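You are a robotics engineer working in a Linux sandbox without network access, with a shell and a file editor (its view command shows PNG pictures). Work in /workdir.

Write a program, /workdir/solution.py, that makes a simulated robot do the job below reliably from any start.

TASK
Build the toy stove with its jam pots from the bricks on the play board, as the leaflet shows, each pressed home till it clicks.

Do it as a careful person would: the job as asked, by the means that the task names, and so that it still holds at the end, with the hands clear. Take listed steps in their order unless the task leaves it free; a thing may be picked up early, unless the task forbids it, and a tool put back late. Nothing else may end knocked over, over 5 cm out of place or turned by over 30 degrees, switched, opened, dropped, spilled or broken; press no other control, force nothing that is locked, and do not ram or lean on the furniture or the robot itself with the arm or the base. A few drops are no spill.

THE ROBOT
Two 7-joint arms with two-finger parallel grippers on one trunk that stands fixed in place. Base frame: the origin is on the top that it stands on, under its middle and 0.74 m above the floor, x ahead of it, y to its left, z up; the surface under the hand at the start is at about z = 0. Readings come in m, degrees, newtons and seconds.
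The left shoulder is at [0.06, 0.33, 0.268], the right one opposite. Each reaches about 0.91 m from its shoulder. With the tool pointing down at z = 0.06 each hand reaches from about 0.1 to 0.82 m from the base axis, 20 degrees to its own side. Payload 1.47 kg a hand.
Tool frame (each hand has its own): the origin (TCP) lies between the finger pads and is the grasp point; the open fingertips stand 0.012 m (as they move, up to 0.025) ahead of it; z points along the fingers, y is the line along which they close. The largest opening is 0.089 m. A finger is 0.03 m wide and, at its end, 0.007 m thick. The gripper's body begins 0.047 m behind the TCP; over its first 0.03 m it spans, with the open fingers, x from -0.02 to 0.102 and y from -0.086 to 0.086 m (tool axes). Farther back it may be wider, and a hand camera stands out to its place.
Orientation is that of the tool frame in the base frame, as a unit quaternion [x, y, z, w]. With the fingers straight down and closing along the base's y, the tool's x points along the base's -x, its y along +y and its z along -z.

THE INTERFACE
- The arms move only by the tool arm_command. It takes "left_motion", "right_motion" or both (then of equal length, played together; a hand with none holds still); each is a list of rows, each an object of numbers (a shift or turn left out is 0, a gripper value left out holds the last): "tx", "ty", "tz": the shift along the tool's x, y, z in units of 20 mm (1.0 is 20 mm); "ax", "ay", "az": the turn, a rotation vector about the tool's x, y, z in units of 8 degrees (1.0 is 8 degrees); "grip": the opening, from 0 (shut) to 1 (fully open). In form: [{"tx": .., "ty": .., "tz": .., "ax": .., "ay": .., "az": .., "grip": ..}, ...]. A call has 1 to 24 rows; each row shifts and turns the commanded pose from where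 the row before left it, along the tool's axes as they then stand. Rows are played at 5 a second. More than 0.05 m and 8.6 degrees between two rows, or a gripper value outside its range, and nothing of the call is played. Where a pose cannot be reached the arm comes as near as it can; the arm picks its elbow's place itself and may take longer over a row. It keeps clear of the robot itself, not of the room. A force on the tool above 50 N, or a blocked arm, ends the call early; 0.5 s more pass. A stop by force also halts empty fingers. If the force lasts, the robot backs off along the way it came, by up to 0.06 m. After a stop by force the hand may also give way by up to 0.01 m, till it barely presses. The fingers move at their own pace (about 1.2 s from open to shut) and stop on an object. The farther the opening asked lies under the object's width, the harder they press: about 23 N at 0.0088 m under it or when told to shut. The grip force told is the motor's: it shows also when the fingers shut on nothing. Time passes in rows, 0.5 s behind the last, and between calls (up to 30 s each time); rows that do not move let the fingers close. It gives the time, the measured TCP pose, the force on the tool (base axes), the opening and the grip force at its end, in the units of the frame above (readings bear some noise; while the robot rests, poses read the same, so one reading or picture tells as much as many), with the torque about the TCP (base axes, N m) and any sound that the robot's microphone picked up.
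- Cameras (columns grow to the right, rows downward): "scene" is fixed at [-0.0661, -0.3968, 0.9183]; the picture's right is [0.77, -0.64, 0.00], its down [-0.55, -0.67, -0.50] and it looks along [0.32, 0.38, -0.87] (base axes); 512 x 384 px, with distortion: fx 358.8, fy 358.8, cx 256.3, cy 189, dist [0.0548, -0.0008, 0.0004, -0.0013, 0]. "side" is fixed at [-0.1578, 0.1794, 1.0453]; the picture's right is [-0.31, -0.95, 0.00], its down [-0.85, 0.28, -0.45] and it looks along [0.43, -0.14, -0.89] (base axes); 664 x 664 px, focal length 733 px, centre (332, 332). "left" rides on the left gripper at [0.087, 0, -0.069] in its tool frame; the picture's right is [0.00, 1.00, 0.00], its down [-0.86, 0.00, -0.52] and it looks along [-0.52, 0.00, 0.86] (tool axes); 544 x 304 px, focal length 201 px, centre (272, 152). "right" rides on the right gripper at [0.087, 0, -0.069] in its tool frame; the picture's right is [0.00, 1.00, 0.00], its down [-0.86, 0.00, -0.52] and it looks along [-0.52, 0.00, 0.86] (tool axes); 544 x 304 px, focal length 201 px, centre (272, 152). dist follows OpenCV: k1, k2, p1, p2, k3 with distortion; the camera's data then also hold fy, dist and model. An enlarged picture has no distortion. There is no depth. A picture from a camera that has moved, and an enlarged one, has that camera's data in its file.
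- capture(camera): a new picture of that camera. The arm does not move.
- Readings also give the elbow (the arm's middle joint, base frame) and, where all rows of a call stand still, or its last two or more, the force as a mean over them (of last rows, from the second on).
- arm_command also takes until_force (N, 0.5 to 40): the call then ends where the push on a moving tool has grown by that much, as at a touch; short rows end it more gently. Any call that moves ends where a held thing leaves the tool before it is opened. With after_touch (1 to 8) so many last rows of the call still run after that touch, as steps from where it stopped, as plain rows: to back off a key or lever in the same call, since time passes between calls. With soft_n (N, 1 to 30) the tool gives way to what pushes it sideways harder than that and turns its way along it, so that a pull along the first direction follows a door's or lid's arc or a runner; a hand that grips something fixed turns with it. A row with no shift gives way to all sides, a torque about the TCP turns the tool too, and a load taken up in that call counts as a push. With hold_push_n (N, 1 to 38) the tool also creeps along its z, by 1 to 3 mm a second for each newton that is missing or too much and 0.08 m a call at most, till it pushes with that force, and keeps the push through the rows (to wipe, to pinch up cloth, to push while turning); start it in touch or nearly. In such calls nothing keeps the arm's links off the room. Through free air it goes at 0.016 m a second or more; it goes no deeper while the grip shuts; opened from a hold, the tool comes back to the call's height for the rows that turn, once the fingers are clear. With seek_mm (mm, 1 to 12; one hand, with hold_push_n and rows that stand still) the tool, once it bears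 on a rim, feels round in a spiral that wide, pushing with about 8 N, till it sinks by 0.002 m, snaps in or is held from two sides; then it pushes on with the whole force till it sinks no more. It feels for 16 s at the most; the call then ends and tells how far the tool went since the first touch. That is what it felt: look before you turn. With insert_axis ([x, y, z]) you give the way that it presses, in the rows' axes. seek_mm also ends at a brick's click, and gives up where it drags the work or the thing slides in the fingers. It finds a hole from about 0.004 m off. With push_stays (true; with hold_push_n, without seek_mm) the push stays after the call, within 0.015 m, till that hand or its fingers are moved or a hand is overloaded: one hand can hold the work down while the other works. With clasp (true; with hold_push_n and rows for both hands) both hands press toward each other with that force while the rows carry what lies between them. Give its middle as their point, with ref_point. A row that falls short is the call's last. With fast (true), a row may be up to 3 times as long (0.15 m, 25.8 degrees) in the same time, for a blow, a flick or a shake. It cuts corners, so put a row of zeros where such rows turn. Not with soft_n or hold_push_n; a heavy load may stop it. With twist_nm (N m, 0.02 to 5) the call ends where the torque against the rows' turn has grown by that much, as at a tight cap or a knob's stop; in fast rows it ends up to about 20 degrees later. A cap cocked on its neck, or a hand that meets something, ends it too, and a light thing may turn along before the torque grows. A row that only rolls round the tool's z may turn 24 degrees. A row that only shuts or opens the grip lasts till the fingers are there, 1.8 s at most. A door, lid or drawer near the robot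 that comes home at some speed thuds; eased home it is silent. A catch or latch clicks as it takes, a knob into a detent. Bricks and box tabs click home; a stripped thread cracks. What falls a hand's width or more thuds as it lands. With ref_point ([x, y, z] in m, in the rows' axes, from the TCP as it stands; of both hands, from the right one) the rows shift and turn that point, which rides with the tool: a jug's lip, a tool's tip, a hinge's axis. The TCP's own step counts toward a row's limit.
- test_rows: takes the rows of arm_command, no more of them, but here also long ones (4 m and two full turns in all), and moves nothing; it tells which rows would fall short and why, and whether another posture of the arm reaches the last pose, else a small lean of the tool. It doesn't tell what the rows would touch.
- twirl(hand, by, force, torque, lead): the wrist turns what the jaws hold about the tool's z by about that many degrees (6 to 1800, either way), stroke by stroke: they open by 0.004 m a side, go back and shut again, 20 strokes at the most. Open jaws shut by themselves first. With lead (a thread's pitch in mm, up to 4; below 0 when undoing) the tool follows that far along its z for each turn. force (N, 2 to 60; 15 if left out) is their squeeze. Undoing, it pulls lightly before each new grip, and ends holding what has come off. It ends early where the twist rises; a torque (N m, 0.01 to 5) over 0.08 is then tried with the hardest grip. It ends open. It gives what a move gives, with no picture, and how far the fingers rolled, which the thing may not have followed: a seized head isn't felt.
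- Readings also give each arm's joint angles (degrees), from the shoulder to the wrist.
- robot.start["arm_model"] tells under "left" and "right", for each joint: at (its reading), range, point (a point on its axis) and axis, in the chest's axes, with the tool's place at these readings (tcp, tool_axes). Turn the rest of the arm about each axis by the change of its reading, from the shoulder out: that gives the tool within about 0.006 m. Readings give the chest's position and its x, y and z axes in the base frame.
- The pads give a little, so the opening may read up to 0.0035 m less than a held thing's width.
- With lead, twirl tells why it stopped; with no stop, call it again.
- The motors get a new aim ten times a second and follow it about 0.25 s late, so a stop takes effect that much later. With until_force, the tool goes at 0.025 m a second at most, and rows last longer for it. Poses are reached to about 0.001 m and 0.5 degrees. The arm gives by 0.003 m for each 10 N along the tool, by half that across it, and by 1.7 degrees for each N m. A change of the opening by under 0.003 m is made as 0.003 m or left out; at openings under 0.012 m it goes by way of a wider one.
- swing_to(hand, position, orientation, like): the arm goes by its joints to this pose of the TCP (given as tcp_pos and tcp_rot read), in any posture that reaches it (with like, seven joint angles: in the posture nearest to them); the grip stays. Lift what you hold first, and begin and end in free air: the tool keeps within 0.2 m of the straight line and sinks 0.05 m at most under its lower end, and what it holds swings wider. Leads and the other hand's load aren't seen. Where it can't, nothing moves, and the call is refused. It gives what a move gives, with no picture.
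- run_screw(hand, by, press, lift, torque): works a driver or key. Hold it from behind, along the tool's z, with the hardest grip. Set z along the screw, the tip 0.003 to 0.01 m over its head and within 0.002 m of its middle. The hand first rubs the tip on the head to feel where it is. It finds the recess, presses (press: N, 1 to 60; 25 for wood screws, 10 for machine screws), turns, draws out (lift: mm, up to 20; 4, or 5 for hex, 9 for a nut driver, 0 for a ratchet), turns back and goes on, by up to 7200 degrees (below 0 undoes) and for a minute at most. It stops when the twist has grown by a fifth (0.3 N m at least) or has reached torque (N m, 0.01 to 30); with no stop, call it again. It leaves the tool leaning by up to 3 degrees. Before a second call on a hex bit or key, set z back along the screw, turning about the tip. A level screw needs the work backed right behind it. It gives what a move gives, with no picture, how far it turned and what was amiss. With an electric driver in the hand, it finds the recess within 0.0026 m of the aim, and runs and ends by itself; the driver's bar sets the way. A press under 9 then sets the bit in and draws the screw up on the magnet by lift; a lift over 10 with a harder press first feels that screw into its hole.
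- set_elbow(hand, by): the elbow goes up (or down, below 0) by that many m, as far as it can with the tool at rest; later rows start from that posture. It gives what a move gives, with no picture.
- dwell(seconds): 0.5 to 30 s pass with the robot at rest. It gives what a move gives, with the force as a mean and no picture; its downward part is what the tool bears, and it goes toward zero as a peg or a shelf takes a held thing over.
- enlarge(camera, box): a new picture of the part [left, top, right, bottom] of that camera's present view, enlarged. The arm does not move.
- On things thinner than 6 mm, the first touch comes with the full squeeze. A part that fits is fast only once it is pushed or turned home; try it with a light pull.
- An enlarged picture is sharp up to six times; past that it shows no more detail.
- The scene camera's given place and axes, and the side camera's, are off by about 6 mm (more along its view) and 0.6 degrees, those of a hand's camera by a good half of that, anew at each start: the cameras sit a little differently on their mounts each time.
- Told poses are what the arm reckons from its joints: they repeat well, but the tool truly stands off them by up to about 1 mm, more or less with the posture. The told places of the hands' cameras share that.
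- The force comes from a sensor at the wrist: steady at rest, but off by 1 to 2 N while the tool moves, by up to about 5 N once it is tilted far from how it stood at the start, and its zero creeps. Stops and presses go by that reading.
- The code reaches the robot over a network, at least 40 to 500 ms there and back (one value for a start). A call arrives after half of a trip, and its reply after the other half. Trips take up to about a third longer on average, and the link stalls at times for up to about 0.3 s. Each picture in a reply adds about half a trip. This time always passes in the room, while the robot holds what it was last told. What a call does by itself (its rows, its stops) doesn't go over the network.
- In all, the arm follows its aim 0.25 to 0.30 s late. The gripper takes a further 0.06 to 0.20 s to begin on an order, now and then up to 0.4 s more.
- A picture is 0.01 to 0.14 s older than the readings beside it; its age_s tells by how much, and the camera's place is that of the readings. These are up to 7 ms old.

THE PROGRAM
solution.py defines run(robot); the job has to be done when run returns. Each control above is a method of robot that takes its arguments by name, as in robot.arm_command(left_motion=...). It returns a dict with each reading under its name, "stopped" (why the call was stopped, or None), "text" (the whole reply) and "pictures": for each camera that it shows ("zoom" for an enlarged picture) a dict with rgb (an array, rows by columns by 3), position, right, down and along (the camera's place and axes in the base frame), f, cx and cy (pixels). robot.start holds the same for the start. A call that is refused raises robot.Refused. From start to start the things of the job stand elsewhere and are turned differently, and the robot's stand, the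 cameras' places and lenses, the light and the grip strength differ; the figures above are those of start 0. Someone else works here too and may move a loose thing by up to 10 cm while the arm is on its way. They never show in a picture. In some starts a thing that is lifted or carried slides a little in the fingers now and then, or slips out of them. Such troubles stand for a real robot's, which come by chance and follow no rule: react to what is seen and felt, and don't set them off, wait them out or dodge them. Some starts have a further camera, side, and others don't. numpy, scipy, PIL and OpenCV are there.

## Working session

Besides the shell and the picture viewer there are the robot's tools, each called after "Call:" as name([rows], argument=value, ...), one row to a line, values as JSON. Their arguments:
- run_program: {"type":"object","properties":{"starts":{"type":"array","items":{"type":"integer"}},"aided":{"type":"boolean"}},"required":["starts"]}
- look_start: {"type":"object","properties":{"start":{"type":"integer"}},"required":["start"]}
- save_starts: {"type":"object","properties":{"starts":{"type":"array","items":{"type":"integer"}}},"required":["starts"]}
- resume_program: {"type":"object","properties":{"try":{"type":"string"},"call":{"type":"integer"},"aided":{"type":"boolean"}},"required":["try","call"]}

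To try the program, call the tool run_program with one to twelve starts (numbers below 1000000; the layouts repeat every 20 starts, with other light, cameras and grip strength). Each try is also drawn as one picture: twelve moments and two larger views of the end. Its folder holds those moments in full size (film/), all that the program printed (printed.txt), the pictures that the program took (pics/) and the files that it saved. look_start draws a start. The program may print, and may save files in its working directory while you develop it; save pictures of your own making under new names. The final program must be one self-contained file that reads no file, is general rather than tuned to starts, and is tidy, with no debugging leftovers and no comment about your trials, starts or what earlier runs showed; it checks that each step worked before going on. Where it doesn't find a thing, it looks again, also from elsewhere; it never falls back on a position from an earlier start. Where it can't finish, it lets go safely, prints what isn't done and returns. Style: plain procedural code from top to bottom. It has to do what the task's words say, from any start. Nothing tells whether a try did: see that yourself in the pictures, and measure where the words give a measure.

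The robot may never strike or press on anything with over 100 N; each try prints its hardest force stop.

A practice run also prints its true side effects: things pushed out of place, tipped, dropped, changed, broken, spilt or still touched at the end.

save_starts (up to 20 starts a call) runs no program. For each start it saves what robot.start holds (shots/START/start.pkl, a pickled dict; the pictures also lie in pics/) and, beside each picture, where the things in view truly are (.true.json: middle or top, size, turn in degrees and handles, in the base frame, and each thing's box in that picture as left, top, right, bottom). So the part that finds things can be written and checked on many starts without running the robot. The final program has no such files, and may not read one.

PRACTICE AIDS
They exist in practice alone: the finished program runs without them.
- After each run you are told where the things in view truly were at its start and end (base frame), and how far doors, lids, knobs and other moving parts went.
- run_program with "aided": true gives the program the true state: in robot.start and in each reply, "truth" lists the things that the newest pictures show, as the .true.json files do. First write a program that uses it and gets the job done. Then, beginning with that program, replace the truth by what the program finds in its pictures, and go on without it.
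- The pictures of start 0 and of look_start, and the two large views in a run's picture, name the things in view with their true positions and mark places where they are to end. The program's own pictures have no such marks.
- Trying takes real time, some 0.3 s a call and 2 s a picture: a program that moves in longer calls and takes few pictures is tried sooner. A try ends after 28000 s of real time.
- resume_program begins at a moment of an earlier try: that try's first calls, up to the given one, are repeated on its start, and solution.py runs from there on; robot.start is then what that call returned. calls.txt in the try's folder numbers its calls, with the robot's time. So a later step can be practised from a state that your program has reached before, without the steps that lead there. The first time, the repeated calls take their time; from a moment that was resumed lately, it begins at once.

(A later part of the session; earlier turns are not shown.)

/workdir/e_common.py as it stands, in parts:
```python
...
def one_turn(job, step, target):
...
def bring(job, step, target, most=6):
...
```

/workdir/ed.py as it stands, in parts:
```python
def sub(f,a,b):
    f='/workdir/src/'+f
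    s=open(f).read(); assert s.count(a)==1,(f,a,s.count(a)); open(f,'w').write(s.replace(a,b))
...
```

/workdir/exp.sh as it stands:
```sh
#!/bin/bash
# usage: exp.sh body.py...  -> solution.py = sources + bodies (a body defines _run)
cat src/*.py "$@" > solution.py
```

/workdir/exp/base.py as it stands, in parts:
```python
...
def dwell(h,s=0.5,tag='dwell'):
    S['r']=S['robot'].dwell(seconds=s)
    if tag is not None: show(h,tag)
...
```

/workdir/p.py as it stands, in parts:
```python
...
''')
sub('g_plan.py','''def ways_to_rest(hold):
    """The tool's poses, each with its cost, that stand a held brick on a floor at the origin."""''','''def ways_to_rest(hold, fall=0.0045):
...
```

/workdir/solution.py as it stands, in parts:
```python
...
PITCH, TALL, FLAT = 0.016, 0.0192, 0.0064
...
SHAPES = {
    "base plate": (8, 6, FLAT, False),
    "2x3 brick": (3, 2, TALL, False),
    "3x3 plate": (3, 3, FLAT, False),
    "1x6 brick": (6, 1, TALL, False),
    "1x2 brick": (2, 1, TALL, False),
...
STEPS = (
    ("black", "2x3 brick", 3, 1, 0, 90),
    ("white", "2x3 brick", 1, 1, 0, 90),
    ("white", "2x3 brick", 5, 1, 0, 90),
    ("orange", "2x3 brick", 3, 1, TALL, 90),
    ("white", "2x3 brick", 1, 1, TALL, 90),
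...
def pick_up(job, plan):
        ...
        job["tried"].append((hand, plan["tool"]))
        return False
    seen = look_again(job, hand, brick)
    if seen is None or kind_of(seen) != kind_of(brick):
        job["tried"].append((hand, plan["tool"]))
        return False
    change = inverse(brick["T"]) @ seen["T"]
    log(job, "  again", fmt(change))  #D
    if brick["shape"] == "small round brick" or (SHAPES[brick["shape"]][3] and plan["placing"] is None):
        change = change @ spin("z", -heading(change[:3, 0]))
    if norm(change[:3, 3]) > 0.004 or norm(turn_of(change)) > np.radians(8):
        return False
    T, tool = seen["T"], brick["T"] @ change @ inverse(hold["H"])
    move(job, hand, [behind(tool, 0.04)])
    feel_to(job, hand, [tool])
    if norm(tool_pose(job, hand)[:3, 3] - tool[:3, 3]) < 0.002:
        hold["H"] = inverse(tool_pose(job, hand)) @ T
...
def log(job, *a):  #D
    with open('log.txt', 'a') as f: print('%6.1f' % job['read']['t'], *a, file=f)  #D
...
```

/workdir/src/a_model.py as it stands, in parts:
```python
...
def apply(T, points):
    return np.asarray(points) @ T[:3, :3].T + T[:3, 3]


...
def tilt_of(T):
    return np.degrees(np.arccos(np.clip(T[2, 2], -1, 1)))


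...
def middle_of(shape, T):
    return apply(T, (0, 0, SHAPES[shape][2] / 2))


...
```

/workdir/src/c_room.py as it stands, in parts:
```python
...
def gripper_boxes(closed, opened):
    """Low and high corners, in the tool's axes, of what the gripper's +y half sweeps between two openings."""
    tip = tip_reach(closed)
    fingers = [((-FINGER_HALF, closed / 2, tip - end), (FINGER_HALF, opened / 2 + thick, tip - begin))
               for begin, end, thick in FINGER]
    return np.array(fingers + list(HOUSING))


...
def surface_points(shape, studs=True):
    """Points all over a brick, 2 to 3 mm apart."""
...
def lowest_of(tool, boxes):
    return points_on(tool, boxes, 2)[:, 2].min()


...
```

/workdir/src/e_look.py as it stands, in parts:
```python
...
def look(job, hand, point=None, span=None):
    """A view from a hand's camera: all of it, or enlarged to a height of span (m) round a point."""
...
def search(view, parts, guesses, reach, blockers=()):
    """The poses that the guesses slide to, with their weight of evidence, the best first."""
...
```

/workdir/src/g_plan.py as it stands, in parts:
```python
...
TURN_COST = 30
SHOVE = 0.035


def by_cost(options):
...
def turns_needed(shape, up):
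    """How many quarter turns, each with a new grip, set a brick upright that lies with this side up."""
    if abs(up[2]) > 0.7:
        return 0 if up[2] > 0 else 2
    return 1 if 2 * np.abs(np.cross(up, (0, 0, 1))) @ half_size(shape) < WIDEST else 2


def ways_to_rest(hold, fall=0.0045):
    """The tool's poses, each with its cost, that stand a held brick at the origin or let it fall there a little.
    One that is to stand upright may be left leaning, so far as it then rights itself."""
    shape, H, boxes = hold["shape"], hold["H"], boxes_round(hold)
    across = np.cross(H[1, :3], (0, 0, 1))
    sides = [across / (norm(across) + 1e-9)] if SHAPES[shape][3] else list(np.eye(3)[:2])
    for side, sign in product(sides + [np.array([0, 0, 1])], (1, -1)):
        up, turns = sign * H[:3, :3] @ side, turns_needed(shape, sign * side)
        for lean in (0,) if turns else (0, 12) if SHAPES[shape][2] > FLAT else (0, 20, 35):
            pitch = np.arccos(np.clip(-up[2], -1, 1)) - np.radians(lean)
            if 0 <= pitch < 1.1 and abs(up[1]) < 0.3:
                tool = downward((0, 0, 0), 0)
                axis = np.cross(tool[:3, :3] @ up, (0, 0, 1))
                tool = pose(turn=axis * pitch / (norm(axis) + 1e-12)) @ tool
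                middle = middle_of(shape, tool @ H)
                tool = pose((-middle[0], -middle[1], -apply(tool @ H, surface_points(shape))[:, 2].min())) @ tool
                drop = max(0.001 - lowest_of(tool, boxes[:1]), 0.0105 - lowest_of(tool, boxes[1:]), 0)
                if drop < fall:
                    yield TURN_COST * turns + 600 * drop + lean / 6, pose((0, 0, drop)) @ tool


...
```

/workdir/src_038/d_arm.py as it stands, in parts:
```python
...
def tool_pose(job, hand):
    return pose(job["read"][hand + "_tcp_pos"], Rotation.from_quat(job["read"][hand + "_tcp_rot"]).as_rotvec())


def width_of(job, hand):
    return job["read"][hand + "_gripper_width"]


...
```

```bash
cd /workdir; ls -d runs/03[3-9]*/job01.pkl runs/04*/job01.pkl 2>/dev/null; for d in runs/036_* runs/037_*; do echo $d; head -5 $d/printed.txt; grep -m2 -n "STEP" $d/log.txt; done; cat e5.py e6.py
```

```text
runs/033_start33/job01.pkl
runs/033_start35/job01.pkl
runs/033_start41/job01.pkl
runs/033_start42/job01.pkl
runs/033_start43/job01.pkl
runs/033_start44/job01.pkl
runs/034_start42/job01.pkl
runs/034_start43/job01.pkl
runs/034_start51/job01.pkl
runs/034_start71/job01.pkl
runs/035_start43/job01.pkl
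runs/035_start45/job01.pkl
runs/035_start46/job01.pkl
runs/035_start47/job01.pkl
runs/035_start48/job01.pkl
runs/035_start49/job01.pkl
runs/035_start50/job01.pkl
runs/035_start52/job01.pkl
runs/035_start53/job01.pkl
runs/035_start54/job01.pkl
runs/035_start55/job01.pkl
runs/035_start56/job01.pkl
runs/036_start57/job01.pkl
runs/036_start58/job01.pkl
runs/036_start59/job01.pkl
runs/036_start60/job01.pkl
runs/036_start61/job01.pkl
runs/036_start62/job01.pkl
runs/036_start63/job01.pkl
runs/036_start64/job01.pkl
runs/036_start65/job01.pkl
runs/036_start68/job01.pkl
runs/036_start88/job01.pkl
runs/036_start91/job01.pkl
runs/039_start101/job01.pkl
runs/036_start57
16 of 16 bricks are built in.
168: 131.6 STEP 1 ('black', '2x3 brick', 3, 1, 0, 90)
207: 166.7 STEP 2 ('white', '2x3 brick', 1, 1, 0, 90)
runs/036_start58
16 of 16 bricks are built in.
213: 174.9 STEP 1 ('black', '2x3 brick', 3, 1, 0, 90)
304: 258.8 STEP 2 ('white', '2x3 brick', 1, 1, 0, 90)
runs/036_start59
16 of 16 bricks are built in.
184: 154.7 STEP 1 ('black', '2x3 brick', 3, 1, 0, 90)
231: 193.8 STEP 2 ('white', '2x3 brick', 1, 1, 0, 90)
runs/036_start60
16 of 16 bricks are built in.
175: 188.3 STEP 1 ('black', '2x3 brick', 3, 1, 0, 90)
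215: 268.0 STEP 2 ('white', '2x3 brick', 1, 1, 0, 90)
runs/036_start61
16 of 16 bricks are built in.
163: 156.8 STEP 1 ('black', '2x3 brick', 3, 1, 0, 90)
219: 231.2 STEP 2 ('white', '2x3 brick', 1, 1, 0, 90)
runs/036_start62
16 of 16 bricks are built in.
163: 162.7 STEP 1 ('black', '2x3 brick', 3, 1, 0, 90)
225: 221.6 STEP 2 ('white', '2x3 brick', 1, 1, 0, 90)
runs/036_start63
16 of 16 bricks are built in.
223: 183.2 STEP 1 ('black', '2x3 brick', 3, 1, 0, 90)
286: 242.2 STEP 2 ('white', '2x3 brick', 1, 1, 0, 90)
runs/036_start64
16 of 16 bricks are built in.
176: 192.1 STEP 1 ('black', '2x3 brick', 3, 1, 0, 90)
247: 291.4 STEP 2 ('white', '2x3 brick', 1, 1, 0, 90)
runs/036_start65
16 of 16 bricks are built in.
183: 182.2 STEP 1 ('black', '2x3 brick', 3, 1, 0, 90)
222: 223.5 STEP 2 ('white', '2x3 brick', 1, 1, 0, 90)
runs/036_start68
16 of 16 bricks are built in.
174: 154.2 STEP 1 ('black', '2x3 brick', 3, 1, 0, 90)
221: 198.1 STEP 2 ('white', '2x3 brick', 1, 1, 0, 90)
runs/036_start88
Slipped out of the fingers: white 2x3 brick
16 of 16 bricks are built in.
168: 156.5 STEP 1 ('black', '2x3 brick', 3, 1, 0, 90)
230: 246.1 STEP 2 ('white', '2x3 brick', 1, 1, 0, 90)
runs/036_start91
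Slipped out of the fingers: blue round brick
Slipped out of the fingers: yellow 1x2 brick
Slipped out of the fingers: yellow 1x2 brick
13 of 16 bricks are built in.
Not built in: yellow 1x2 brick
256: 249.4 STEP 1 ('black', '2x3 brick', 3, 1, 0, 90)
296: 320.8 STEP 2 ('white', '2x3 brick', 1, 1, 0, 90)
runs/037_start91
done
1:1113.3 STEP 14 ('yellow', '1x2 brick', 3, 3, 0.064, 0)
73:1204.0 STEP 15 ('black', 'round plate', 5, 1, 0.0832, 0)

def _run(robot):
    job = pickle.load(open("/workdir/runs/031_start51/job02.pkl", "rb")); job.update(robot=robot, read=robot.start, busy="right")
    sweep(job, "right", downward((0.33, -0.2, 0.25), 180))
    sweep(job, "left", job["parking"]["left"]); lift_elbow(job, "left")
    print("left elbow", job["read"]["left_elbow"])
    S = job["shoulder"]["left"]
    for bearing in (-25, -45):
        way = np.array([np.cos(np.radians(bearing)), np.sin(np.radians(bearing))])
        for roll in (50, 80, 110, 140, 170, 200, 230, 260, 290, 320):
            p = S + 0.28 * way
            yaw = heading(p - job["shoulder"]["right"]) + roll
            if not sweep(job, "right", downward((*p, 0.2), yaw)): print("no sweep", roll); continue
            out = []
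            for z in (0.05, 0.11, 0.16):
                poses = [tool_pose(job, "right")] + [downward((*(S + r * way), z), yaw) for r in [0.28] + list(np.arange(0.24, 0.095, -0.01))]
                rows = [row_between(a, b) for a, b in zip(poses, poses[1:])]
                text = robot.test_rows(right_motion=rows)["text"]
                m = re.search(r"\(row (\d+): ([^;]*)", text)
                if m:
                    k = int(m.group(1)); T = poses[k]
                    out.append("z%.2f r%.2f gap%.0f %s" % (z, norm(T[:2, 3] - S), 1000 * gap_to_other_arm(job, "right", T), m.group(2)[-14:]))
                else: out.append("z%.2f free" % z)
            print("bearing", bearing, "roll", roll, "yaw %.0f" % wrap(yaw), *out, sep=" | ")

def _run(robot):
    job = pickle.load(open("/workdir/runs/036_start91/job14.pkl", "rb"))
    job.update(pickle.load(open("/workdir/runs/036_start91/views/135.pkl", "rb"))["job"])
    job.update(robot=robot, read=robot.start, busy="left", used=[])
    job["loose"] = [b for b in job["loose"] if b["colour"] != "yellow"]
    for step in STEPS[13:]:
        log(job, "STEP", len(job["model"]), step)
        if not build_step(job, step):
            print("FAILED"); return
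        job["model"].append((step[1], seat_of(step)))
        make_fast(job)
    print("done")
```

```bash
cd /workdir; cp -r src src_041; grep -n " 154\.[5-9]\| 155\." runs/036_start59/calls.txt | head; sed -n 1,3p runs/036_start59/calls.txt
python3 - <<'E'
from ed import *
sub('g_plan.py', """        up, turns = sign * H[:3, :3] @ side, turns_needed(shape, sign * side)
""", """        up, turns = sign * H[:3, :3] @ side, turns_needed(shape, sign * side)
        if SHAPES[shape][2] == FLAT and not side[2]:
            up = np.cos(RIM[0]) * up - np.sin(RIM[0]) * H[:3, 2]
""")
sub('g_plan.py', "SHOVE = 0.035\n", "SHOVE = 0.035\nRIM = [0.0]\n")
E
cat > e8.py <<'E'
def _run(robot):
    job = pickle.load(open("/workdir/runs/036_start59/job01.pkl", "rb"))
    job.update(robot=robot, read=robot.start, used=[])
    step = STEPS[11]
    bring(job, step, -1, 8)
    for lean in (2, -3, 4, 0) * 5:
        RIM[0] = np.radians(lean)
        job["tried"], job["used"] = [], []
        log(job, "LEAN", lean)
        result = one_turn(job, step, 1)
        print("lean", lean, result, flush=True)
        RIM[0] = 0
        if not result.endswith(("180", "179", "178", "177", "176")): bring(job, step, -1, 8)
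E
./exp.sh e_common.py e8.py; python3 -c "import ast;ast.parse(open('solution.py').read())"
```

```text
113:113 154.7 s set_elbow
114:114 154.8 s capture
115:115 155.5 s test_rows
1 0.2 s test_rows
2 1.9 s arm_command
3 3.0 s set_elbow
```

Call:
resume_program(try="036_start59", call=113)

```text
start 59: the program ran to its end; ended at 1384 s after 658 calls; force stops 0; side effects: none; picture: runs/042_start59/film.png
truly, at the start (base frame, m): green base plate middle [0.278, -0.091, 0.011], turned -88.0 degrees; black two-by-three brick middle [0.314, 0.324, 0.012], turned -71.0 degrees; white two-by-three brick middle [0.511, 0.135, 0.015], turned 96.0 degrees; white two-by-three brick middle [0.55, 0.271, 0.012], turned -17.0 degrees; orange two-by-three brick middle [0.366, -0.204, 0.018], turned 39.0 degrees; white two-by-three brick middle [0.379, 0.124, 0.018], turned -75.0 degrees; white two-by-three brick middle [0.364, 0.254, 0.017], turned -11.0 degrees; dark grey three-by-three building plate middle [0.506, -0.194, 0.01], turned -68.0 degrees; dark grey three-by-three building plate middle [0.219, -0.3, 0.011], turned -166.0 degrees; white one-by-six brick middle [0.152, -0.15, 0.012], turned -135.0 degrees; purple round brick middle [0.303, -0.22, 0.018], turned -95.0 degrees; blue round brick middle [0.229, 0.354, 0.012], turned -153.0 degrees; red round plate middle [0.297, -0.481, 0.005], turned 82.0 degrees; blue round brick middle [0.155, 0.057, 0.012], turned 116.0 degrees; yellow one-by-two brick middle [0.589, 0.16, 0.012], turned 162.0 degrees; black round plate middle [0.171, -0.455, 0.005], turned -72.0 degrees
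truly, at the end (base frame, m): green base plate middle [0.278, -0.091, 0.011], turned -88.0 degrees; black two-by-three brick middle [0.314, 0.324, 0.012], turned -71.0 degrees; white two-by-three brick middle [0.511, 0.135, 0.015], turned 95.0 degrees; white two-by-three brick middle [0.55, 0.271, 0.012], turned -17.0 degrees; orange two-by-three brick middle [0.366, -0.204, 0.018], turned 39.0 degrees; white two-by-three brick middle [0.379, 0.124, 0.018], turned -75.0 degrees; white two-by-three brick middle [0.364, 0.254, 0.017], turned -11.0 degrees; dark grey three-by-three building plate middle [0.506, -0.194, 0.01], turned -68.0 degrees; dark grey three-by-three building plate middle [0.219, -0.3, 0.011], turned -166.0 degrees; white one-by-six brick middle [0.152, -0.15, 0.012], turned -135.0 degrees; purple round brick middle [0.303, -0.22, 0.018], turned -95.0 degrees; blue round brick middle [0.229, 0.354, 0.012], turned -153.0 degrees; red round plate middle [0.421, -0.064, 0.011], turned -98.0 degrees; blue round brick middle [0.155, 0.057, 0.012], turned 116.0 degrees; yellow one-by-two brick middle [0.589, 0.16, 0.012], turned 162.0 degrees; black round plate middle [0.171, -0.455, 0.005], turned -72.0 degrees
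('red', 'round plate') aim -1 ['90@187', '179@215']
lean 2 89
('red', 'round plate') aim -1 ['166@279']
lean -3 .89
('red', 'round plate') aim -1 ['.179@377']
lean 4 90
('red', 'round plate') aim -1 ['179@458']
lean 0 179
lean 2 179
lean -3 ..179
lean 4 168
('red', 'round plate') aim -1 []
lean 0 .179
lean 2 179
lean -3 179
lean 4 179
lean 0 179
lean 2 179
lean -3 179
lean 4 179
lean 0 93
('red', 'round plate') aim -1 ['179@1167']
lean 2 179
lean -3 179
lean 4 92
('red', 'round plate') aim -1 ['178@1335']
lean 0 179
```

```bash
cd /workdir; awk '/LEAN/{p=1} p' runs/042_start59/log.txt | grep -E "LEAN|until_force': 3|  hold|plan " -A0 | cut -c1-250 | head -90
```

```text
 215.4 LEAN 2
 215.4 plan right cost 39.24 tool [399.8 -53.   33. ] [-179.8  -59.4   92.4] H [-7.2 -0.  19.6] [-56.3 -25.7  73.9]
--
 242.3   hold [ 1.1 -0.   0.6] [ 2.   2.  -0.2] q 0.90 H [-6.8  0.5 19.8] [-51.4 -29.6  68. ]
--
 249.5   hold [-0.8  0.1 -0.1] [-1.5 -0.1 -0.5] q 0.84 H [-7.  -0.1 19.3] [-52.8 -30.1  67.7]
--
 253.3     > r 5 {'until_force': 3} [ 397.7 -118.5   35.6] yaw 88.7 lean 29.7 F [-0.2, -0.2, 0.7] w 31.7 28 [-126   -9  151  147   73   32   51] stopped in row 5 (right hand): the force on the tool changed by as much as was asked; the commanded pose 
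--
 256.1 plan right cost 7.27 tool [ 397.1 -110.9   34.6] [-179.9   12.1  -90.2] H [-5.  -0.  14.1] [-74.5 -39.   80.1]
--
 266.8   hold [-1.7 -0.4  0.5] [  0.8   2.2 -14.8] q 0.83 H [-5.5 -0.1 13.4] [-41.8 -70.5  43.5]
--
 272.8   hold [-0.3 -0.5 -0.2] [ 0.3 -0.2 -1.4] q 0.92 H [-5.3 -0.6 13.1] [-38.6 -71.6  40.4]
--
 276.9     > r 5 {'until_force': 3} [ 391.3 -100.2   32.7] yaw 179.1 lean 56.0 F [0.0, 0.4, 0.4] w 31.4 28 [ -96  -14  149  153 -116   42  167] stopped in row 5 (right hand): the force on the tool changed by as much as was asked; the commanded pose n
--
 279.4 LEAN -3
 279.4 plan left cost 40.33 tool [389.4 -92.5  37.5] [169.2 -48.4 -31.3] H [-7.2  0.  19.6] [ 40.9 -48.6 -49.1]
--
 295.8 plan left cost 40.23 tool [388.3 -91.   33. ] [-178.7  -59.4  -64.3] H [-7.2  0.  19.6] [ 56.3 -25.7 -73.9]
--
 309.4   hold [0.2 0.5 0.8] [-2.1  0.7 -0.1] q 0.94 H [-7.4  0.5 21.3] [ 52.5 -29.2 -70.1]
--
 317.2   hold [ 0.7 -1.   0.4] [-0.3 -0.2 -0.1] q 0.93 H [-7.9 -0.6 21.1] [ 52.3 -29.2 -70.3]
--
 321.2     > l 5 {'until_force': 3} [375.6 -67.3  35.1] yaw -0.4 lean 35.2 F [0.5, 0.4, 0.6] w 31.7 28 [ 93  26 -37 131 -58  18 -65] stopped in row 5 (left hand): the force on the tool changed by as much as was asked; the commanded pose now lies on t
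--
 323.7 plan left cost 7.81 tool [382.4 -69.5  37.7] [-178.2   12.2 -179.8] H [-4.3  0.  17.2] [ 74.5 -39.  -80.1]
--
 326.9 plan left cost 8.09 tool [379.8 -70.1  38.7] [-179.9   26.7  179.9] H [-1.  0. 20.] [-73.3  43.8 101.7]
--
 361.1   hold [-0.8 -0.8  1.2] [ 0.7 -0.4  0.5] q 0.87 H [-2.2 -0.3 21.9] [-72.6  44.3 102.2]
--
 369.8   hold [-0.1 -1.2  1. ] [-0.8 -0.3  0.2] q 0.92 H [-3.   0.5 23. ] [-73.   44.4 102.7]
--
 374.5     > l 5 {'until_force': 3} [397.7 -83.   35. ] yaw 90.9 lean 57.9 F [-0.1, 0.3, 0.3] w 31.7 28 [  33   27    5  129  111   44 -154] stopped in row 5 (left hand): the force on the tool changed by as much as was asked; the commanded pose now l
--
 377.0 LEAN 4
 377.0 plan right cost 38.36 tool [ 398.7 -103.9   36.2] [-179.3   24.6  -75.2] H [ 1.1 -0.  20.7] [ -21.1  -11.7 -117.8]
--
 412.5   hold [ 0.9 -1.9  0.7] [-0.6 -0.6 -0.5] q 0.89 H [-1.  -0.3 22.9] [ -21.6  -12.6 -118. ]
--
 420.7   hold [-0.2 -0.3  0.6] [ 0.7 -0.2 -0.3] q 0.90 H [-0.8  0.1 23.6] [ -20.9  -12.9 -118.3]
--
 424.6     > r 5 {'until_force': 3} [430.2 -91.2  32.8] yaw -89.7 lean 61.6 F [-0.2, 0.3, -0.3] w 31.4 29 [ -13   26   23  138   83   52 -158]
--
 427.1 plan right cost 7.60 tool [431.3 -80.8  37.8] [177.9  12.  -91.8] H [-4.3  0.  17.4] [-76.2 -29.3  83.2]
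--
 443.5   hold [-0.6 -0.2  0.5] [0.9 1.5 1.1] q 0.84 H [-4.3 -0.2 17.3] [-74.4 -28.2  81.6]
--
 451.4   hold [ 0.1 -0.5 -0.1] [ 0.5 -0.3  0.2] q 0.90 H [-4.  -0.4 17.7] [-74.1 -28.1  82. ]
--
 455.6     > r 4 {'until_force': 3} [ 386.8 -100.8   33.9] yaw -179.1 lean 56.2 F [0.4, 0.2, 0.1] w 31.4 28 [-82 -43 154 157  57 -47  28] stopped in row 4 (right hand): the force on the tool changed by as much as was asked; the commanded pose now lie
--
 458.0 LEAN 0
 458.0 plan left cost 39.81 tool [391.2 -87.   32.9] [178.9 -59.7 -76.5] H [-7.2 -0.  19.6] [  56.3   25.7 -106.1]
--
 495.3   hold [-0.5  0.5  0.5] [-1.1 -1.3  0.6] q 0.88 H [-7.1  0.1 20.4] [  56.2   19.5 -103.8]
--
 504.4   hold [0.6 0.1 1. ] [-2.9 -1.9  1. ] q 0.92 H [-8.  -0.4 20.8] [  53.    17.6 -104.8]
--
 508.1     > l 4 {'until_force': 3} [376.  -66.7  35. ] yaw -0.6 lean 35.4 F [0.2, 0.7, 0.5] w 31.7 28 [ 95  26 -39 131 -59  16 -63] stopped in row 3 (left hand): the force on the tool changed by as much as was asked; the commanded pose now lies on t
--
 510.4 LEAN 2
 510.4 plan left cost 39.24 tool [417.6 -56.9  32.7] [179.8 -60.  -87.2] H [-7.2 -0.  19.6] [  40.9   48.6 -130.9]
--
 543.7   hold [-0.7 -0.7  0.6] [-1.9 -3.7 -0.2] q 0.91 H [-7.4  0.1 20.3] [  37.8   44.6 -132.3]
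--
 551.7   hold [0.4 0.6 0.5] [-0.1 -0.7  1.7] q 0.91 H [-7.9 -0.7 20.6] [  38.5   43.  -131.1]
--
 556.0     > l 5 {'until_force': 3} [376.9 -67.3  35.5] yaw 0.1 lean 32.9 F [0.0, 0.6, 0.4] w 31.7 28 [ 106   53  -58  103 -152  -29   45] stopped in row 5 (left hand): the force on the tool changed by as much as was asked; the commanded pose now lie
--
 558.8 LEAN -3
 558.8 plan left cost 40.23 tool [410.8 -58.6  32.8] [-180.   -59.8  -51.5] H [-7.2 -0.  19.6] [  56.3   25.7 -106.1]
--
 558.8 plan right cost 40.33 tool [421.2 -82.4  32.7] [-179.8  -60.2   98.4] H [-7.2 -0.  19.6] [-40.9 -48.6  49.1]
--
 588.9 plan left cost 42.33 tool [417.2 -55.8  32.8] [179.8 -59.8 -81.3] H [-7.2 -0.  19.6] [  40.9   48.6 -130.9]
--
 608.6   hold [-1.   0.3  0.5] [-2.7 -3.2  1.7] q 0.92 H [-7.2  0.4 20. ] [  42.8   40.6 -125. ]
--
 616.8   hold [ 0.7  0.5 -0.3] [ 1.4  0.2 -0.4] q 0.91 H [-7.1 -0.4 19.6] [  44.1   41.  -125.2]
--
 620.6     > l 4 {'until_force': 3} [345.3  -3.8  35. ] yaw -1.2 lean 35.9 F [0.0, 0.3, 0.2] w 31.7 28 [ 73  13 -17 142 -82  26 -48] stopped in row 4 (left hand): the force on the tool changed by as much as was asked; the commanded pose now lies on t
--
 623.1 LEAN 4
 623.1 plan left cost 38.34 tool [383.2  -7.5  36. ] [ 180.    24.  -153.8] H [ 1.1  0.  20.7] [ 21.1 -11.7 117.8]
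--
 649.7   hold [0.5 1.7 0.5] [ 0.1 -0.8  0.1] q 0.93 H [ 0.8 -0.2 21.7] [ 21.  -12.8 118.2]
```

```bash
cd /workdir; cat > t17.py <<'E'
import re,sys,numpy as np
from scipy.spatial.transform import Rotation as R
L=open(sys.argv[1]+'/log.txt').read().split('\n')
out=[l for l in open(sys.argv[1]+'/printed.txt') if l.startswith('lean')]
k=-1;on=False
for l in L:
    if 'LEAN' in l: k+=1; on=True; lastH=None
    if 'BRING' in l: on=False
    if not on: continue
    if '  hold' in l: lastH=l.split(' H ')[1]
    if "until_force': 3" in l:
        n=[float(x) for x in re.findall(r'-?\d+\.?\d*',lastH)]
        M=R.from_euler('xyz',n[3:],degrees=True).as_matrix()
        spin=np.degrees(np.arctan2(M[1,1],M[1,0]))%90
        m=re.search(r'> (\w) (\d).*?\} (\[.*?\]) yaw (\S+) lean (\S+) F (\[.*?\])',l)
        print(out[k].strip().ljust(16),'H',n[:3],'stud off %.0f'%(spin-45),m.groups(),'stopped' in l)
E
python3 t17.py runs/042_start59
```

```text
lean 2 89        H [-7.0, -0.1, 19.3] stud off -8 ('r', '5', '[ 397.7 -118.5   35.6]', '88.7', '29.7', '[-0.2, -0.2, 0.7]') True
lean -3 .89      H [-7.9, -0.6, 21.1] stud off 10 ('l', '5', '[375.6 -67.3  35.1]', '-0.4', '35.2', '[0.5, 0.4, 0.6]') True
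lean 4 90        H [-0.8, 0.1, 23.6] stud off -14 ('r', '5', '[430.2 -91.2  32.8]', '-89.7', '61.6', '[-0.2, 0.3, -0.3]') False
lean 0 179       H [-8.0, -0.4, 20.8] stud off -22 ('l', '4', '[376.  -66.7  35. ]', '-0.6', '35.4', '[0.2, 0.7, 0.5]') True
lean 2 179       H [-7.9, -0.7, 20.6] stud off 12 ('l', '5', '[376.9 -67.3  35.5]', '0.1', '32.9', '[0.0, 0.6, 0.4]') True
lean -3 ..179    H [-7.1, -0.4, 19.6] stud off 7 ('l', '4', '[345.3  -3.8  35. ]', '-1.2', '35.9', '[0.0, 0.3, 0.2]') True
lean 4 168       H [0.8, 0.3, 22.1] stud off 14 ('l', '5', '[398.1 -77.5  31.3]', '90.5', '61.9', '[0.3, -0.1, -0.4]') False
lean 0 .179      H [-7.5, -0.4, 20.2] stud off 2 ('l', '5', '[377.8 -67.9  34.9]', '-0.1', '32.7', '[0.1, 0.3, 0.2]') True
lean 2 179       H [-7.8, -0.3, 20.9] stud off 10 ('l', '4', '[376.8 -67.5  35.2]', '0.2', '31.7', '[0.0, 1.0, 2.2]') False
lean -3 179      H [-9.2, -0.1, 21.7] stud off 27 ('l', '5', '[410.2 -47.2  35.3]', '-120.1', '39.4', '[1.1, -1.0, 1.3]') False
lean 4 179       H [0.2, 0.3, 21.4] stud off -12 ('r', '4', '[429.2 -90.3  31.2]', '-89.6', '61.8', '[0.4, 0.2, 0.1]') True
lean 0 179       H [-7.8, 0.5, 20.6] stud off 2 ('r', '4', '[ 398.5 -120.3   35.7]', '91.1', '30.3', '[0.7, -0.2, -0.6]') True
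lean 2 179       H [-8.8, -0.3, 21.4] stud off 19 ('l', '5', '[429.6  18.6  35.6]', '-90.0', '34.8', '[-0.1, 0.1, -0.3]') True
lean -3 179      H [-7.7, -0.1, 19.6] stud off 14 ('r', '5', '[ 401.2 -119.8   39. ]', '87.3', '33.4', '[0.5, -0.2, 0.0]') True
lean 4 179       H [-1.1, 0.4, 22.4] stud off -9 ('r', '4', '[429.5 -90.7  32.5]', '-88.4', '62.2', '[0.7, 0.1, -0.6]') False
lean 0 93        H [-7.1, -0.6, 20.3] stud off -17 ('l', '4', '[378.  -67.9  35.5]', '-0.4', '30.8', '[-0.3, 0.7, 0.0]') True
lean 2 179       H [-7.4, -0.8, 21.0] stud off 13 ('l', '5', '[376.5 -67.8  35.2]', '-1.3', '33.6', '[0.1, 0.6, 0.0]') True
lean -3 179      H [-7.5, -0.5, 19.8] stud off -12 ('l', '5', '[377.6 -66.9  34.8]', '0.2', '35.4', '[-0.2, 0.4, 1.4]') False
lean 4 92        H [-0.4, 0.5, 22.7] stud off -17 ('r', '4', '[430.1 -90.9  31.3]', '-90.1', '62.1', '[1.1, -0.3, -0.6]') False
lean 0 179       H [-7.9, -0.5, 20.2] stud off 19 ('l', '5', '[377.4 -67.5  35.8]', '1.0', '31.0', '[-0.2, 0.0, 0.0]') True
```

```bash
cd /workdir; cat > e9.py <<'E'
_let_go = let_go
def let_go(job, hand):
    hold = job["held"][hand]
    at = middle_of(hold["shape"], tool_pose(job, hand) @ hold["H"])
    T = tool_pose(job, hand) @ hold["H"]
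    log(job, "RELEASE lowest %.1f finger %.1f tilt %.1f" % (1000 * apply(T, surface_points(hold["shape"]))[:, 2].min(), 1000 * lowest_of(tool_pose(job, hand), gripper_boxes(width_of(job, hand), width_of(job, hand))[:1]), tilt_of(T)))
    look(job, hand, at, 0.08)
    _let_go(job, hand)
    look(job, hand, at, 0.08)
    job["robot"].dwell(seconds=2)
    look(job, hand, at, 0.08)
    return hold

def _run(robot):
    job = pickle.load(open("/workdir/runs/036_start59/job01.pkl", "rb"))
    job.update(robot=robot, read=robot.start, used=[])
    step = STEPS[11]
    bring(job, step, -1, 8)
    for lean in (0,) * 6:
        job["tried"], job["used"] = [], []
        log(job, "LEAN", lean)
        result = one_turn(job, step, 1)
        print("lean", lean, result, flush=True)
        if not result.endswith(("180", "179", "178", "177", "176")): bring(job, step, -1, 8)
E
./exp.sh e_common.py e9.py; cat show.py
```

```text
from dev import *
ims=[]
for a in sys.argv[1:]:
    run,ns=a.split(':')
    for n in ns.split(','):
        v,j=loadview(run,int(n)); im=bgr(v); cv2.putText(im,n,(4,16),0,0.6,(0,255,255),2); ims.append(im)
grid(ims,2 if len(ims)<7 else 3)
```

Call:
resume_program(try="036_start59", call=113)

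```text
start 59: the program ran to its end; ended at 610 s after 318 calls; force stops 0; side effects: none; picture: runs/043_start59/film.png
truly, at the start (base frame, m): green base plate middle [0.278, -0.091, 0.011], turned -88.0 degrees; black two-by-three brick middle [0.314, 0.324, 0.012], turned -71.0 degrees; white two-by-three brick middle [0.511, 0.135, 0.015], turned 96.0 degrees; white two-by-three brick middle [0.55, 0.271, 0.012], turned -17.0 degrees; orange two-by-three brick middle [0.366, -0.204, 0.018], turned 39.0 degrees; white two-by-three brick middle [0.379, 0.124, 0.018], turned -75.0 degrees; white two-by-three brick middle [0.364, 0.254, 0.017], turned -11.0 degrees; dark grey three-by-three building plate middle [0.506, -0.194, 0.01], turned -68.0 degrees; dark grey three-by-three building plate middle [0.219, -0.3, 0.011], turned -166.0 degrees; white one-by-six brick middle [0.152, -0.15, 0.012], turned -135.0 degrees; purple round brick middle [0.303, -0.22, 0.018], turned -95.0 degrees; blue round brick middle [0.229, 0.354, 0.012], turned -153.0 degrees; red round plate middle [0.297, -0.481, 0.005], turned 82.0 degrees; blue round brick middle [0.155, 0.057, 0.012], turned 116.0 degrees; yellow one-by-two brick middle [0.589, 0.16, 0.012], turned 162.0 degrees; black round plate middle [0.171, -0.455, 0.005], turned -72.0 degrees
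truly, at the end (base frame, m): green base plate middle [0.278, -0.091, 0.011], turned -88.0 degrees; black two-by-three brick middle [0.314, 0.324, 0.012], turned -71.0 degrees; white two-by-three brick middle [0.511, 0.135, 0.015], turned 96.0 degrees; white two-by-three brick middle [0.55, 0.271, 0.012], turned -17.0 degrees; orange two-by-three brick middle [0.366, -0.204, 0.018], turned 39.0 degrees; white two-by-three brick middle [0.379, 0.124, 0.018], turned -75.0 degrees; white two-by-three brick middle [0.364, 0.254, 0.017], turned -11.0 degrees; dark grey three-by-three building plate middle [0.506, -0.194, 0.01], turned -68.0 degrees; dark grey three-by-three building plate middle [0.219, -0.3, 0.011], turned -166.0 degrees; white one-by-six brick middle [0.152, -0.15, 0.012], turned -135.0 degrees; purple round brick middle [0.303, -0.22, 0.018], turned -95.0 degrees; blue round brick middle [0.229, 0.354, 0.012], turned -153.0 degrees; red round plate middle [0.42, -0.068, 0.011], turned 84.0 degrees; blue round brick middle [0.155, 0.057, 0.012], turned 116.0 degrees; yellow one-by-two brick middle [0.589, 0.16, 0.012], turned 162.0 degrees; black round plate middle [0.171, -0.455, 0.005], turned -72.0 degrees
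('red', 'round plate') aim -1 ['90@190', '179@221']
lean 0 179
lean 0 89
('red', 'round plate') aim -1 ['167@342']
lean 0 .179
lean 0 89
('red', 'round plate') aim -1 ['179@432']
lean 0 0
('red', 'round plate') aim -1 ['93@513', '179@555']
lean 0 179
```

```bash
cd /workdir; grep -A6 -E "RELEASE|LEAN" runs/043_start59/log.txt | grep -E "RELEASE|LEAN|picture" | cut -c1-100 | awk '/LEAN/{print; c=0} /RELEASE/{print; c=3; next} c>0&&/picture/{printf "%s ", $3; c--; if(c==0) print ""}'
```

```text
 184.8 RELEASE lowest 6.4 finger 7.7 tilt 90.0
40 41 42 
 215.4 RELEASE lowest 5.5 finger 7.1 tilt 160.1
47 48 49 
 221.0 LEAN 0
 256.2 RELEASE lowest 6.4 finger 6.7 tilt 90.1
54 55 56 
 261.8 LEAN 0
 307.6 RELEASE lowest 6.1 finger 6.1 tilt 90.1
61 62 63 
 336.5 RELEASE lowest 4.4 finger 7.1 tilt 160.0
68 69 70 
 342.3 LEAN 0
 365.5 RELEASE lowest 7.9 finger 12.5 tilt 179.9
76 77 78 
 371.1 LEAN 0
 398.4 RELEASE lowest 6.1 finger 6.7 tilt 89.8
83 84 85 
 426.8 RELEASE lowest 4.8 finger 8.2 tilt 160.3
90 91 92 
 432.4 LEAN 0
 471.3 RELEASE lowest 6.4 finger 7.6 tilt 90.4
97 98 99 
 508.0 RELEASE lowest 6.3 finger 7.0 tilt 90.2
104 105 106 
 549.2 RELEASE lowest 4.4 finger 6.9 tilt 159.9
111 112 113 
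 555.6 LEAN 0
 604.4 RELEASE lowest 8.0 finger 5.6 tilt 90.3
118 119 120 
```

```bash
cd /workdir; python3 show.py 043_start59:54,55,56,61,62,63,97,98,99,118,119,120
```

```text
(no output)
```

View /workdir/v/a.png

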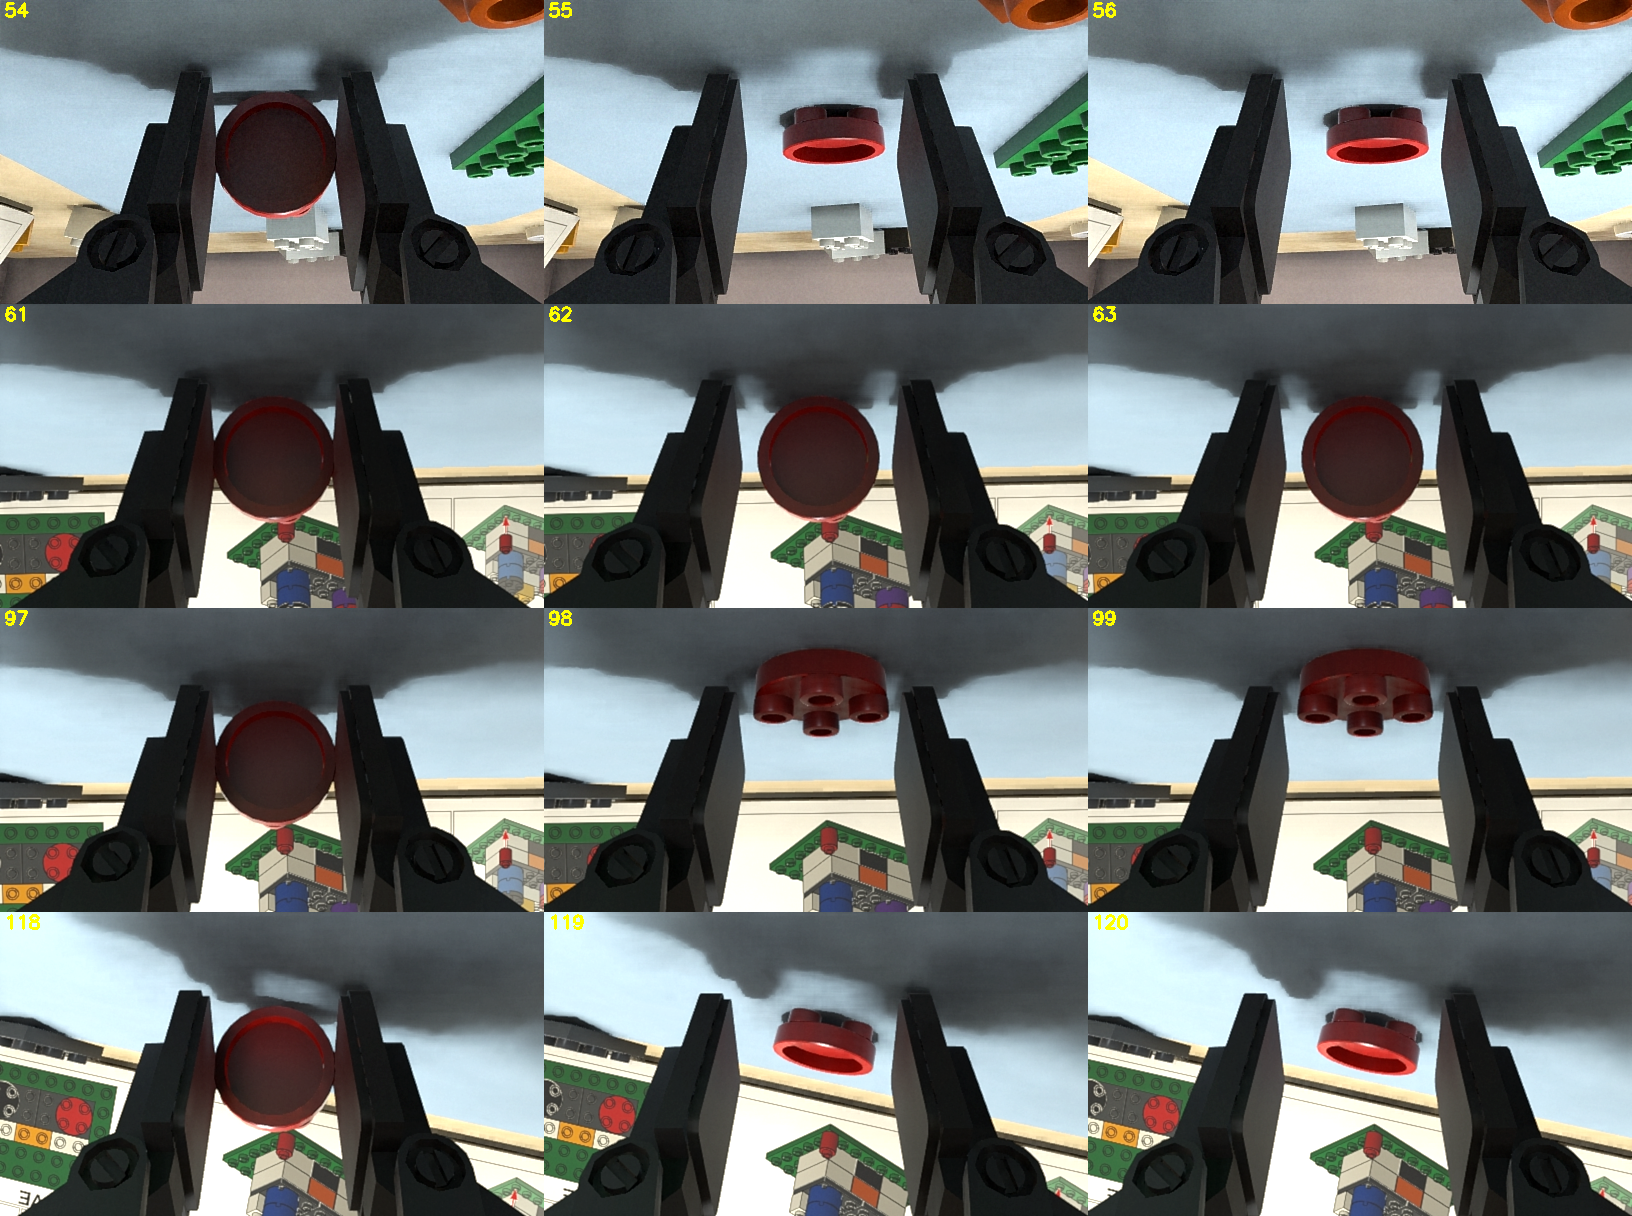

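```bash
cd /workdir; cat > e10.py <<'E'
_closing_frames = closing_frames
def closing_frames(shape, up, step):
    if shape == "round plate" and up[2] < -0.5:
        return [frame @ spin("z", 45) for frame in _closing_frames(shape, up, 90)]
    return _closing_frames(shape, up, step)

_let_go = let_go
def let_go(job, hand):
    hold = job["held"][hand]
    at = middle_of(hold["shape"], tool_pose(job, hand) @ hold["H"])
    T = tool_pose(job, hand) @ hold["H"]
    log(job, "RELEASE lowest %.1f finger %.1f tilt %.1f" % (1000 * apply(T, surface_points(hold["shape"]))[:, 2].min(), 1000 * lowest_of(tool_pose(job, hand), gripper_boxes(width_of(job, hand), width_of(job, hand))[:1]), tilt_of(T)))
    look(job, hand, at, 0.08)
    _let_go(job, hand)
    return hold

def _run(robot):
    job = pickle.load(open("/workdir/runs/036_start59/job01.pkl", "rb"))
    job.update(robot=robot, read=robot.start, used=[])
    step = STEPS[11]
    bring(job, step, -1, 8)
    for lean in (0, -4) * 7:
        RIM[0] = np.radians(lean)
        job["tried"], job["used"] = [], []
        log(job, "LEAN", lean)
        result = one_turn(job, step, 1)
        print("lean", lean, result, flush=True)
        RIM[0] = 0
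        if not result.endswith(("180", "179", "178", "177", "176")): bring(job, step, -1, 8)
E
./exp.sh e_common.py e10.py; sed -i 's/ or (SHAPES\[brick\["shape"\]\]\[3\] and plan\["placing"\] is None):/ or (SHAPES[brick["shape"]][3] and plan["placing"] is None and brick["T"][2, 2] > -0.5):/' solution.py; grep -n 'brick\["T"\]\[2, 2\] > -0.5' solution.py
```

```text
1818:    if brick["shape"] == "small round brick" or (SHAPES[brick["shape"]][3] and plan["placing"] is None and brick["T"][2, 2] > -0.5):
```

Call:
resume_program(try="036_start59", call=113)

```text
start 59: the program ran to its end; ended at 1586 s after 842 calls; force stops 0; side effects: none; picture: runs/044_start59/film.png
truly, at the start (base frame, m): green base plate middle [0.278, -0.091, 0.011], turned -88.0 degrees; black two-by-three brick middle [0.314, 0.324, 0.012], turned -71.0 degrees; white two-by-three brick middle [0.511, 0.135, 0.015], turned 96.0 degrees; white two-by-three brick middle [0.55, 0.271, 0.012], turned -17.0 degrees; orange two-by-three brick middle [0.366, -0.204, 0.018], turned 39.0 degrees; white two-by-three brick middle [0.379, 0.124, 0.018], turned -75.0 degrees; white two-by-three brick middle [0.364, 0.254, 0.017], turned -11.0 degrees; dark grey three-by-three building plate middle [0.506, -0.194, 0.01], turned -68.0 degrees; dark grey three-by-three building plate middle [0.219, -0.3, 0.011], turned -166.0 degrees; white one-by-six brick middle [0.152, -0.15, 0.012], turned -135.0 degrees; purple round brick middle [0.303, -0.22, 0.018], turned -95.0 degrees; blue round brick middle [0.229, 0.354, 0.012], turned -153.0 degrees; red round plate middle [0.297, -0.481, 0.005], turned 82.0 degrees; blue round brick middle [0.155, 0.057, 0.012], turned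 116.0 degrees; yellow one-by-two brick middle [0.589, 0.16, 0.012], turned 162.0 degrees; black round plate middle [0.171, -0.455, 0.005], turned -72.0 degrees
truly, at the end (base frame, m): green base plate middle [0.278, -0.091, 0.011], turned -88.0 degrees; black two-by-three brick middle [0.314, 0.324, 0.012], turned -71.0 degrees; white two-by-three brick middle [0.511, 0.135, 0.015], turned 95.0 degrees; white two-by-three brick middle [0.55, 0.271, 0.012], turned -17.0 degrees; orange two-by-three brick middle [0.366, -0.204, 0.018], turned 39.0 degrees; white two-by-three brick middle [0.379, 0.124, 0.018], turned -75.0 degrees; white two-by-three brick middle [0.364, 0.254, 0.017], turned -10.0 degrees; dark grey three-by-three building plate middle [0.506, -0.194, 0.01], turned -68.0 degrees; dark grey three-by-three building plate middle [0.219, -0.3, 0.011], turned -166.0 degrees; white one-by-six brick middle [0.152, -0.15, 0.012], turned -135.0 degrees; purple round brick middle [0.303, -0.22, 0.018], turned -95.0 degrees; blue round brick middle [0.229, 0.354, 0.012], turned -153.0 degrees; red round plate middle [0.399, -0.096, 0.011], turned 45.0 degrees; blue round brick middle [0.155, 0.057, 0.012], turned 116.0 degrees; yellow one-by-two brick middle [0.589, 0.16, 0.012], turned 162.0 degrees; black round plate middle [0.171, -0.455, 0.005], turned -72.0 degrees
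('red', 'round plate') aim -1 ['90@187', '179@214']
lean 0 179
lean -4 75
('red', 'round plate') aim -1 ['179@355']
lean 0 0
('red', 'round plate') aim -1 ['89@432', '178@467']
lean -4 0
('red', 'round plate') aim -1 ['90@556', '178@594']
lean 0 75
('red', 'round plate') aim -1 ['178@682']
lean -4 90
('red', 'round plate') aim -1 ['.179@778']
lean 0 0
('red', 'round plate') aim -1 ['90@851', '166@888']
lean -4 .76
('red', 'round plate') aim -1 ['179@993']
lean 0 0
('red', 'round plate') aim -1 ['90@1066', '179@1106']
lean -4 .179
lean 0 .179
lean -4 76
('red', 'round plate') aim -1 ['.178@1358']
lean 0 .88
('red', 'round plate') aim -1 ['..179@1512']
lean -4 89
('red', 'round plate') aim -1 ['.179@1585']
```

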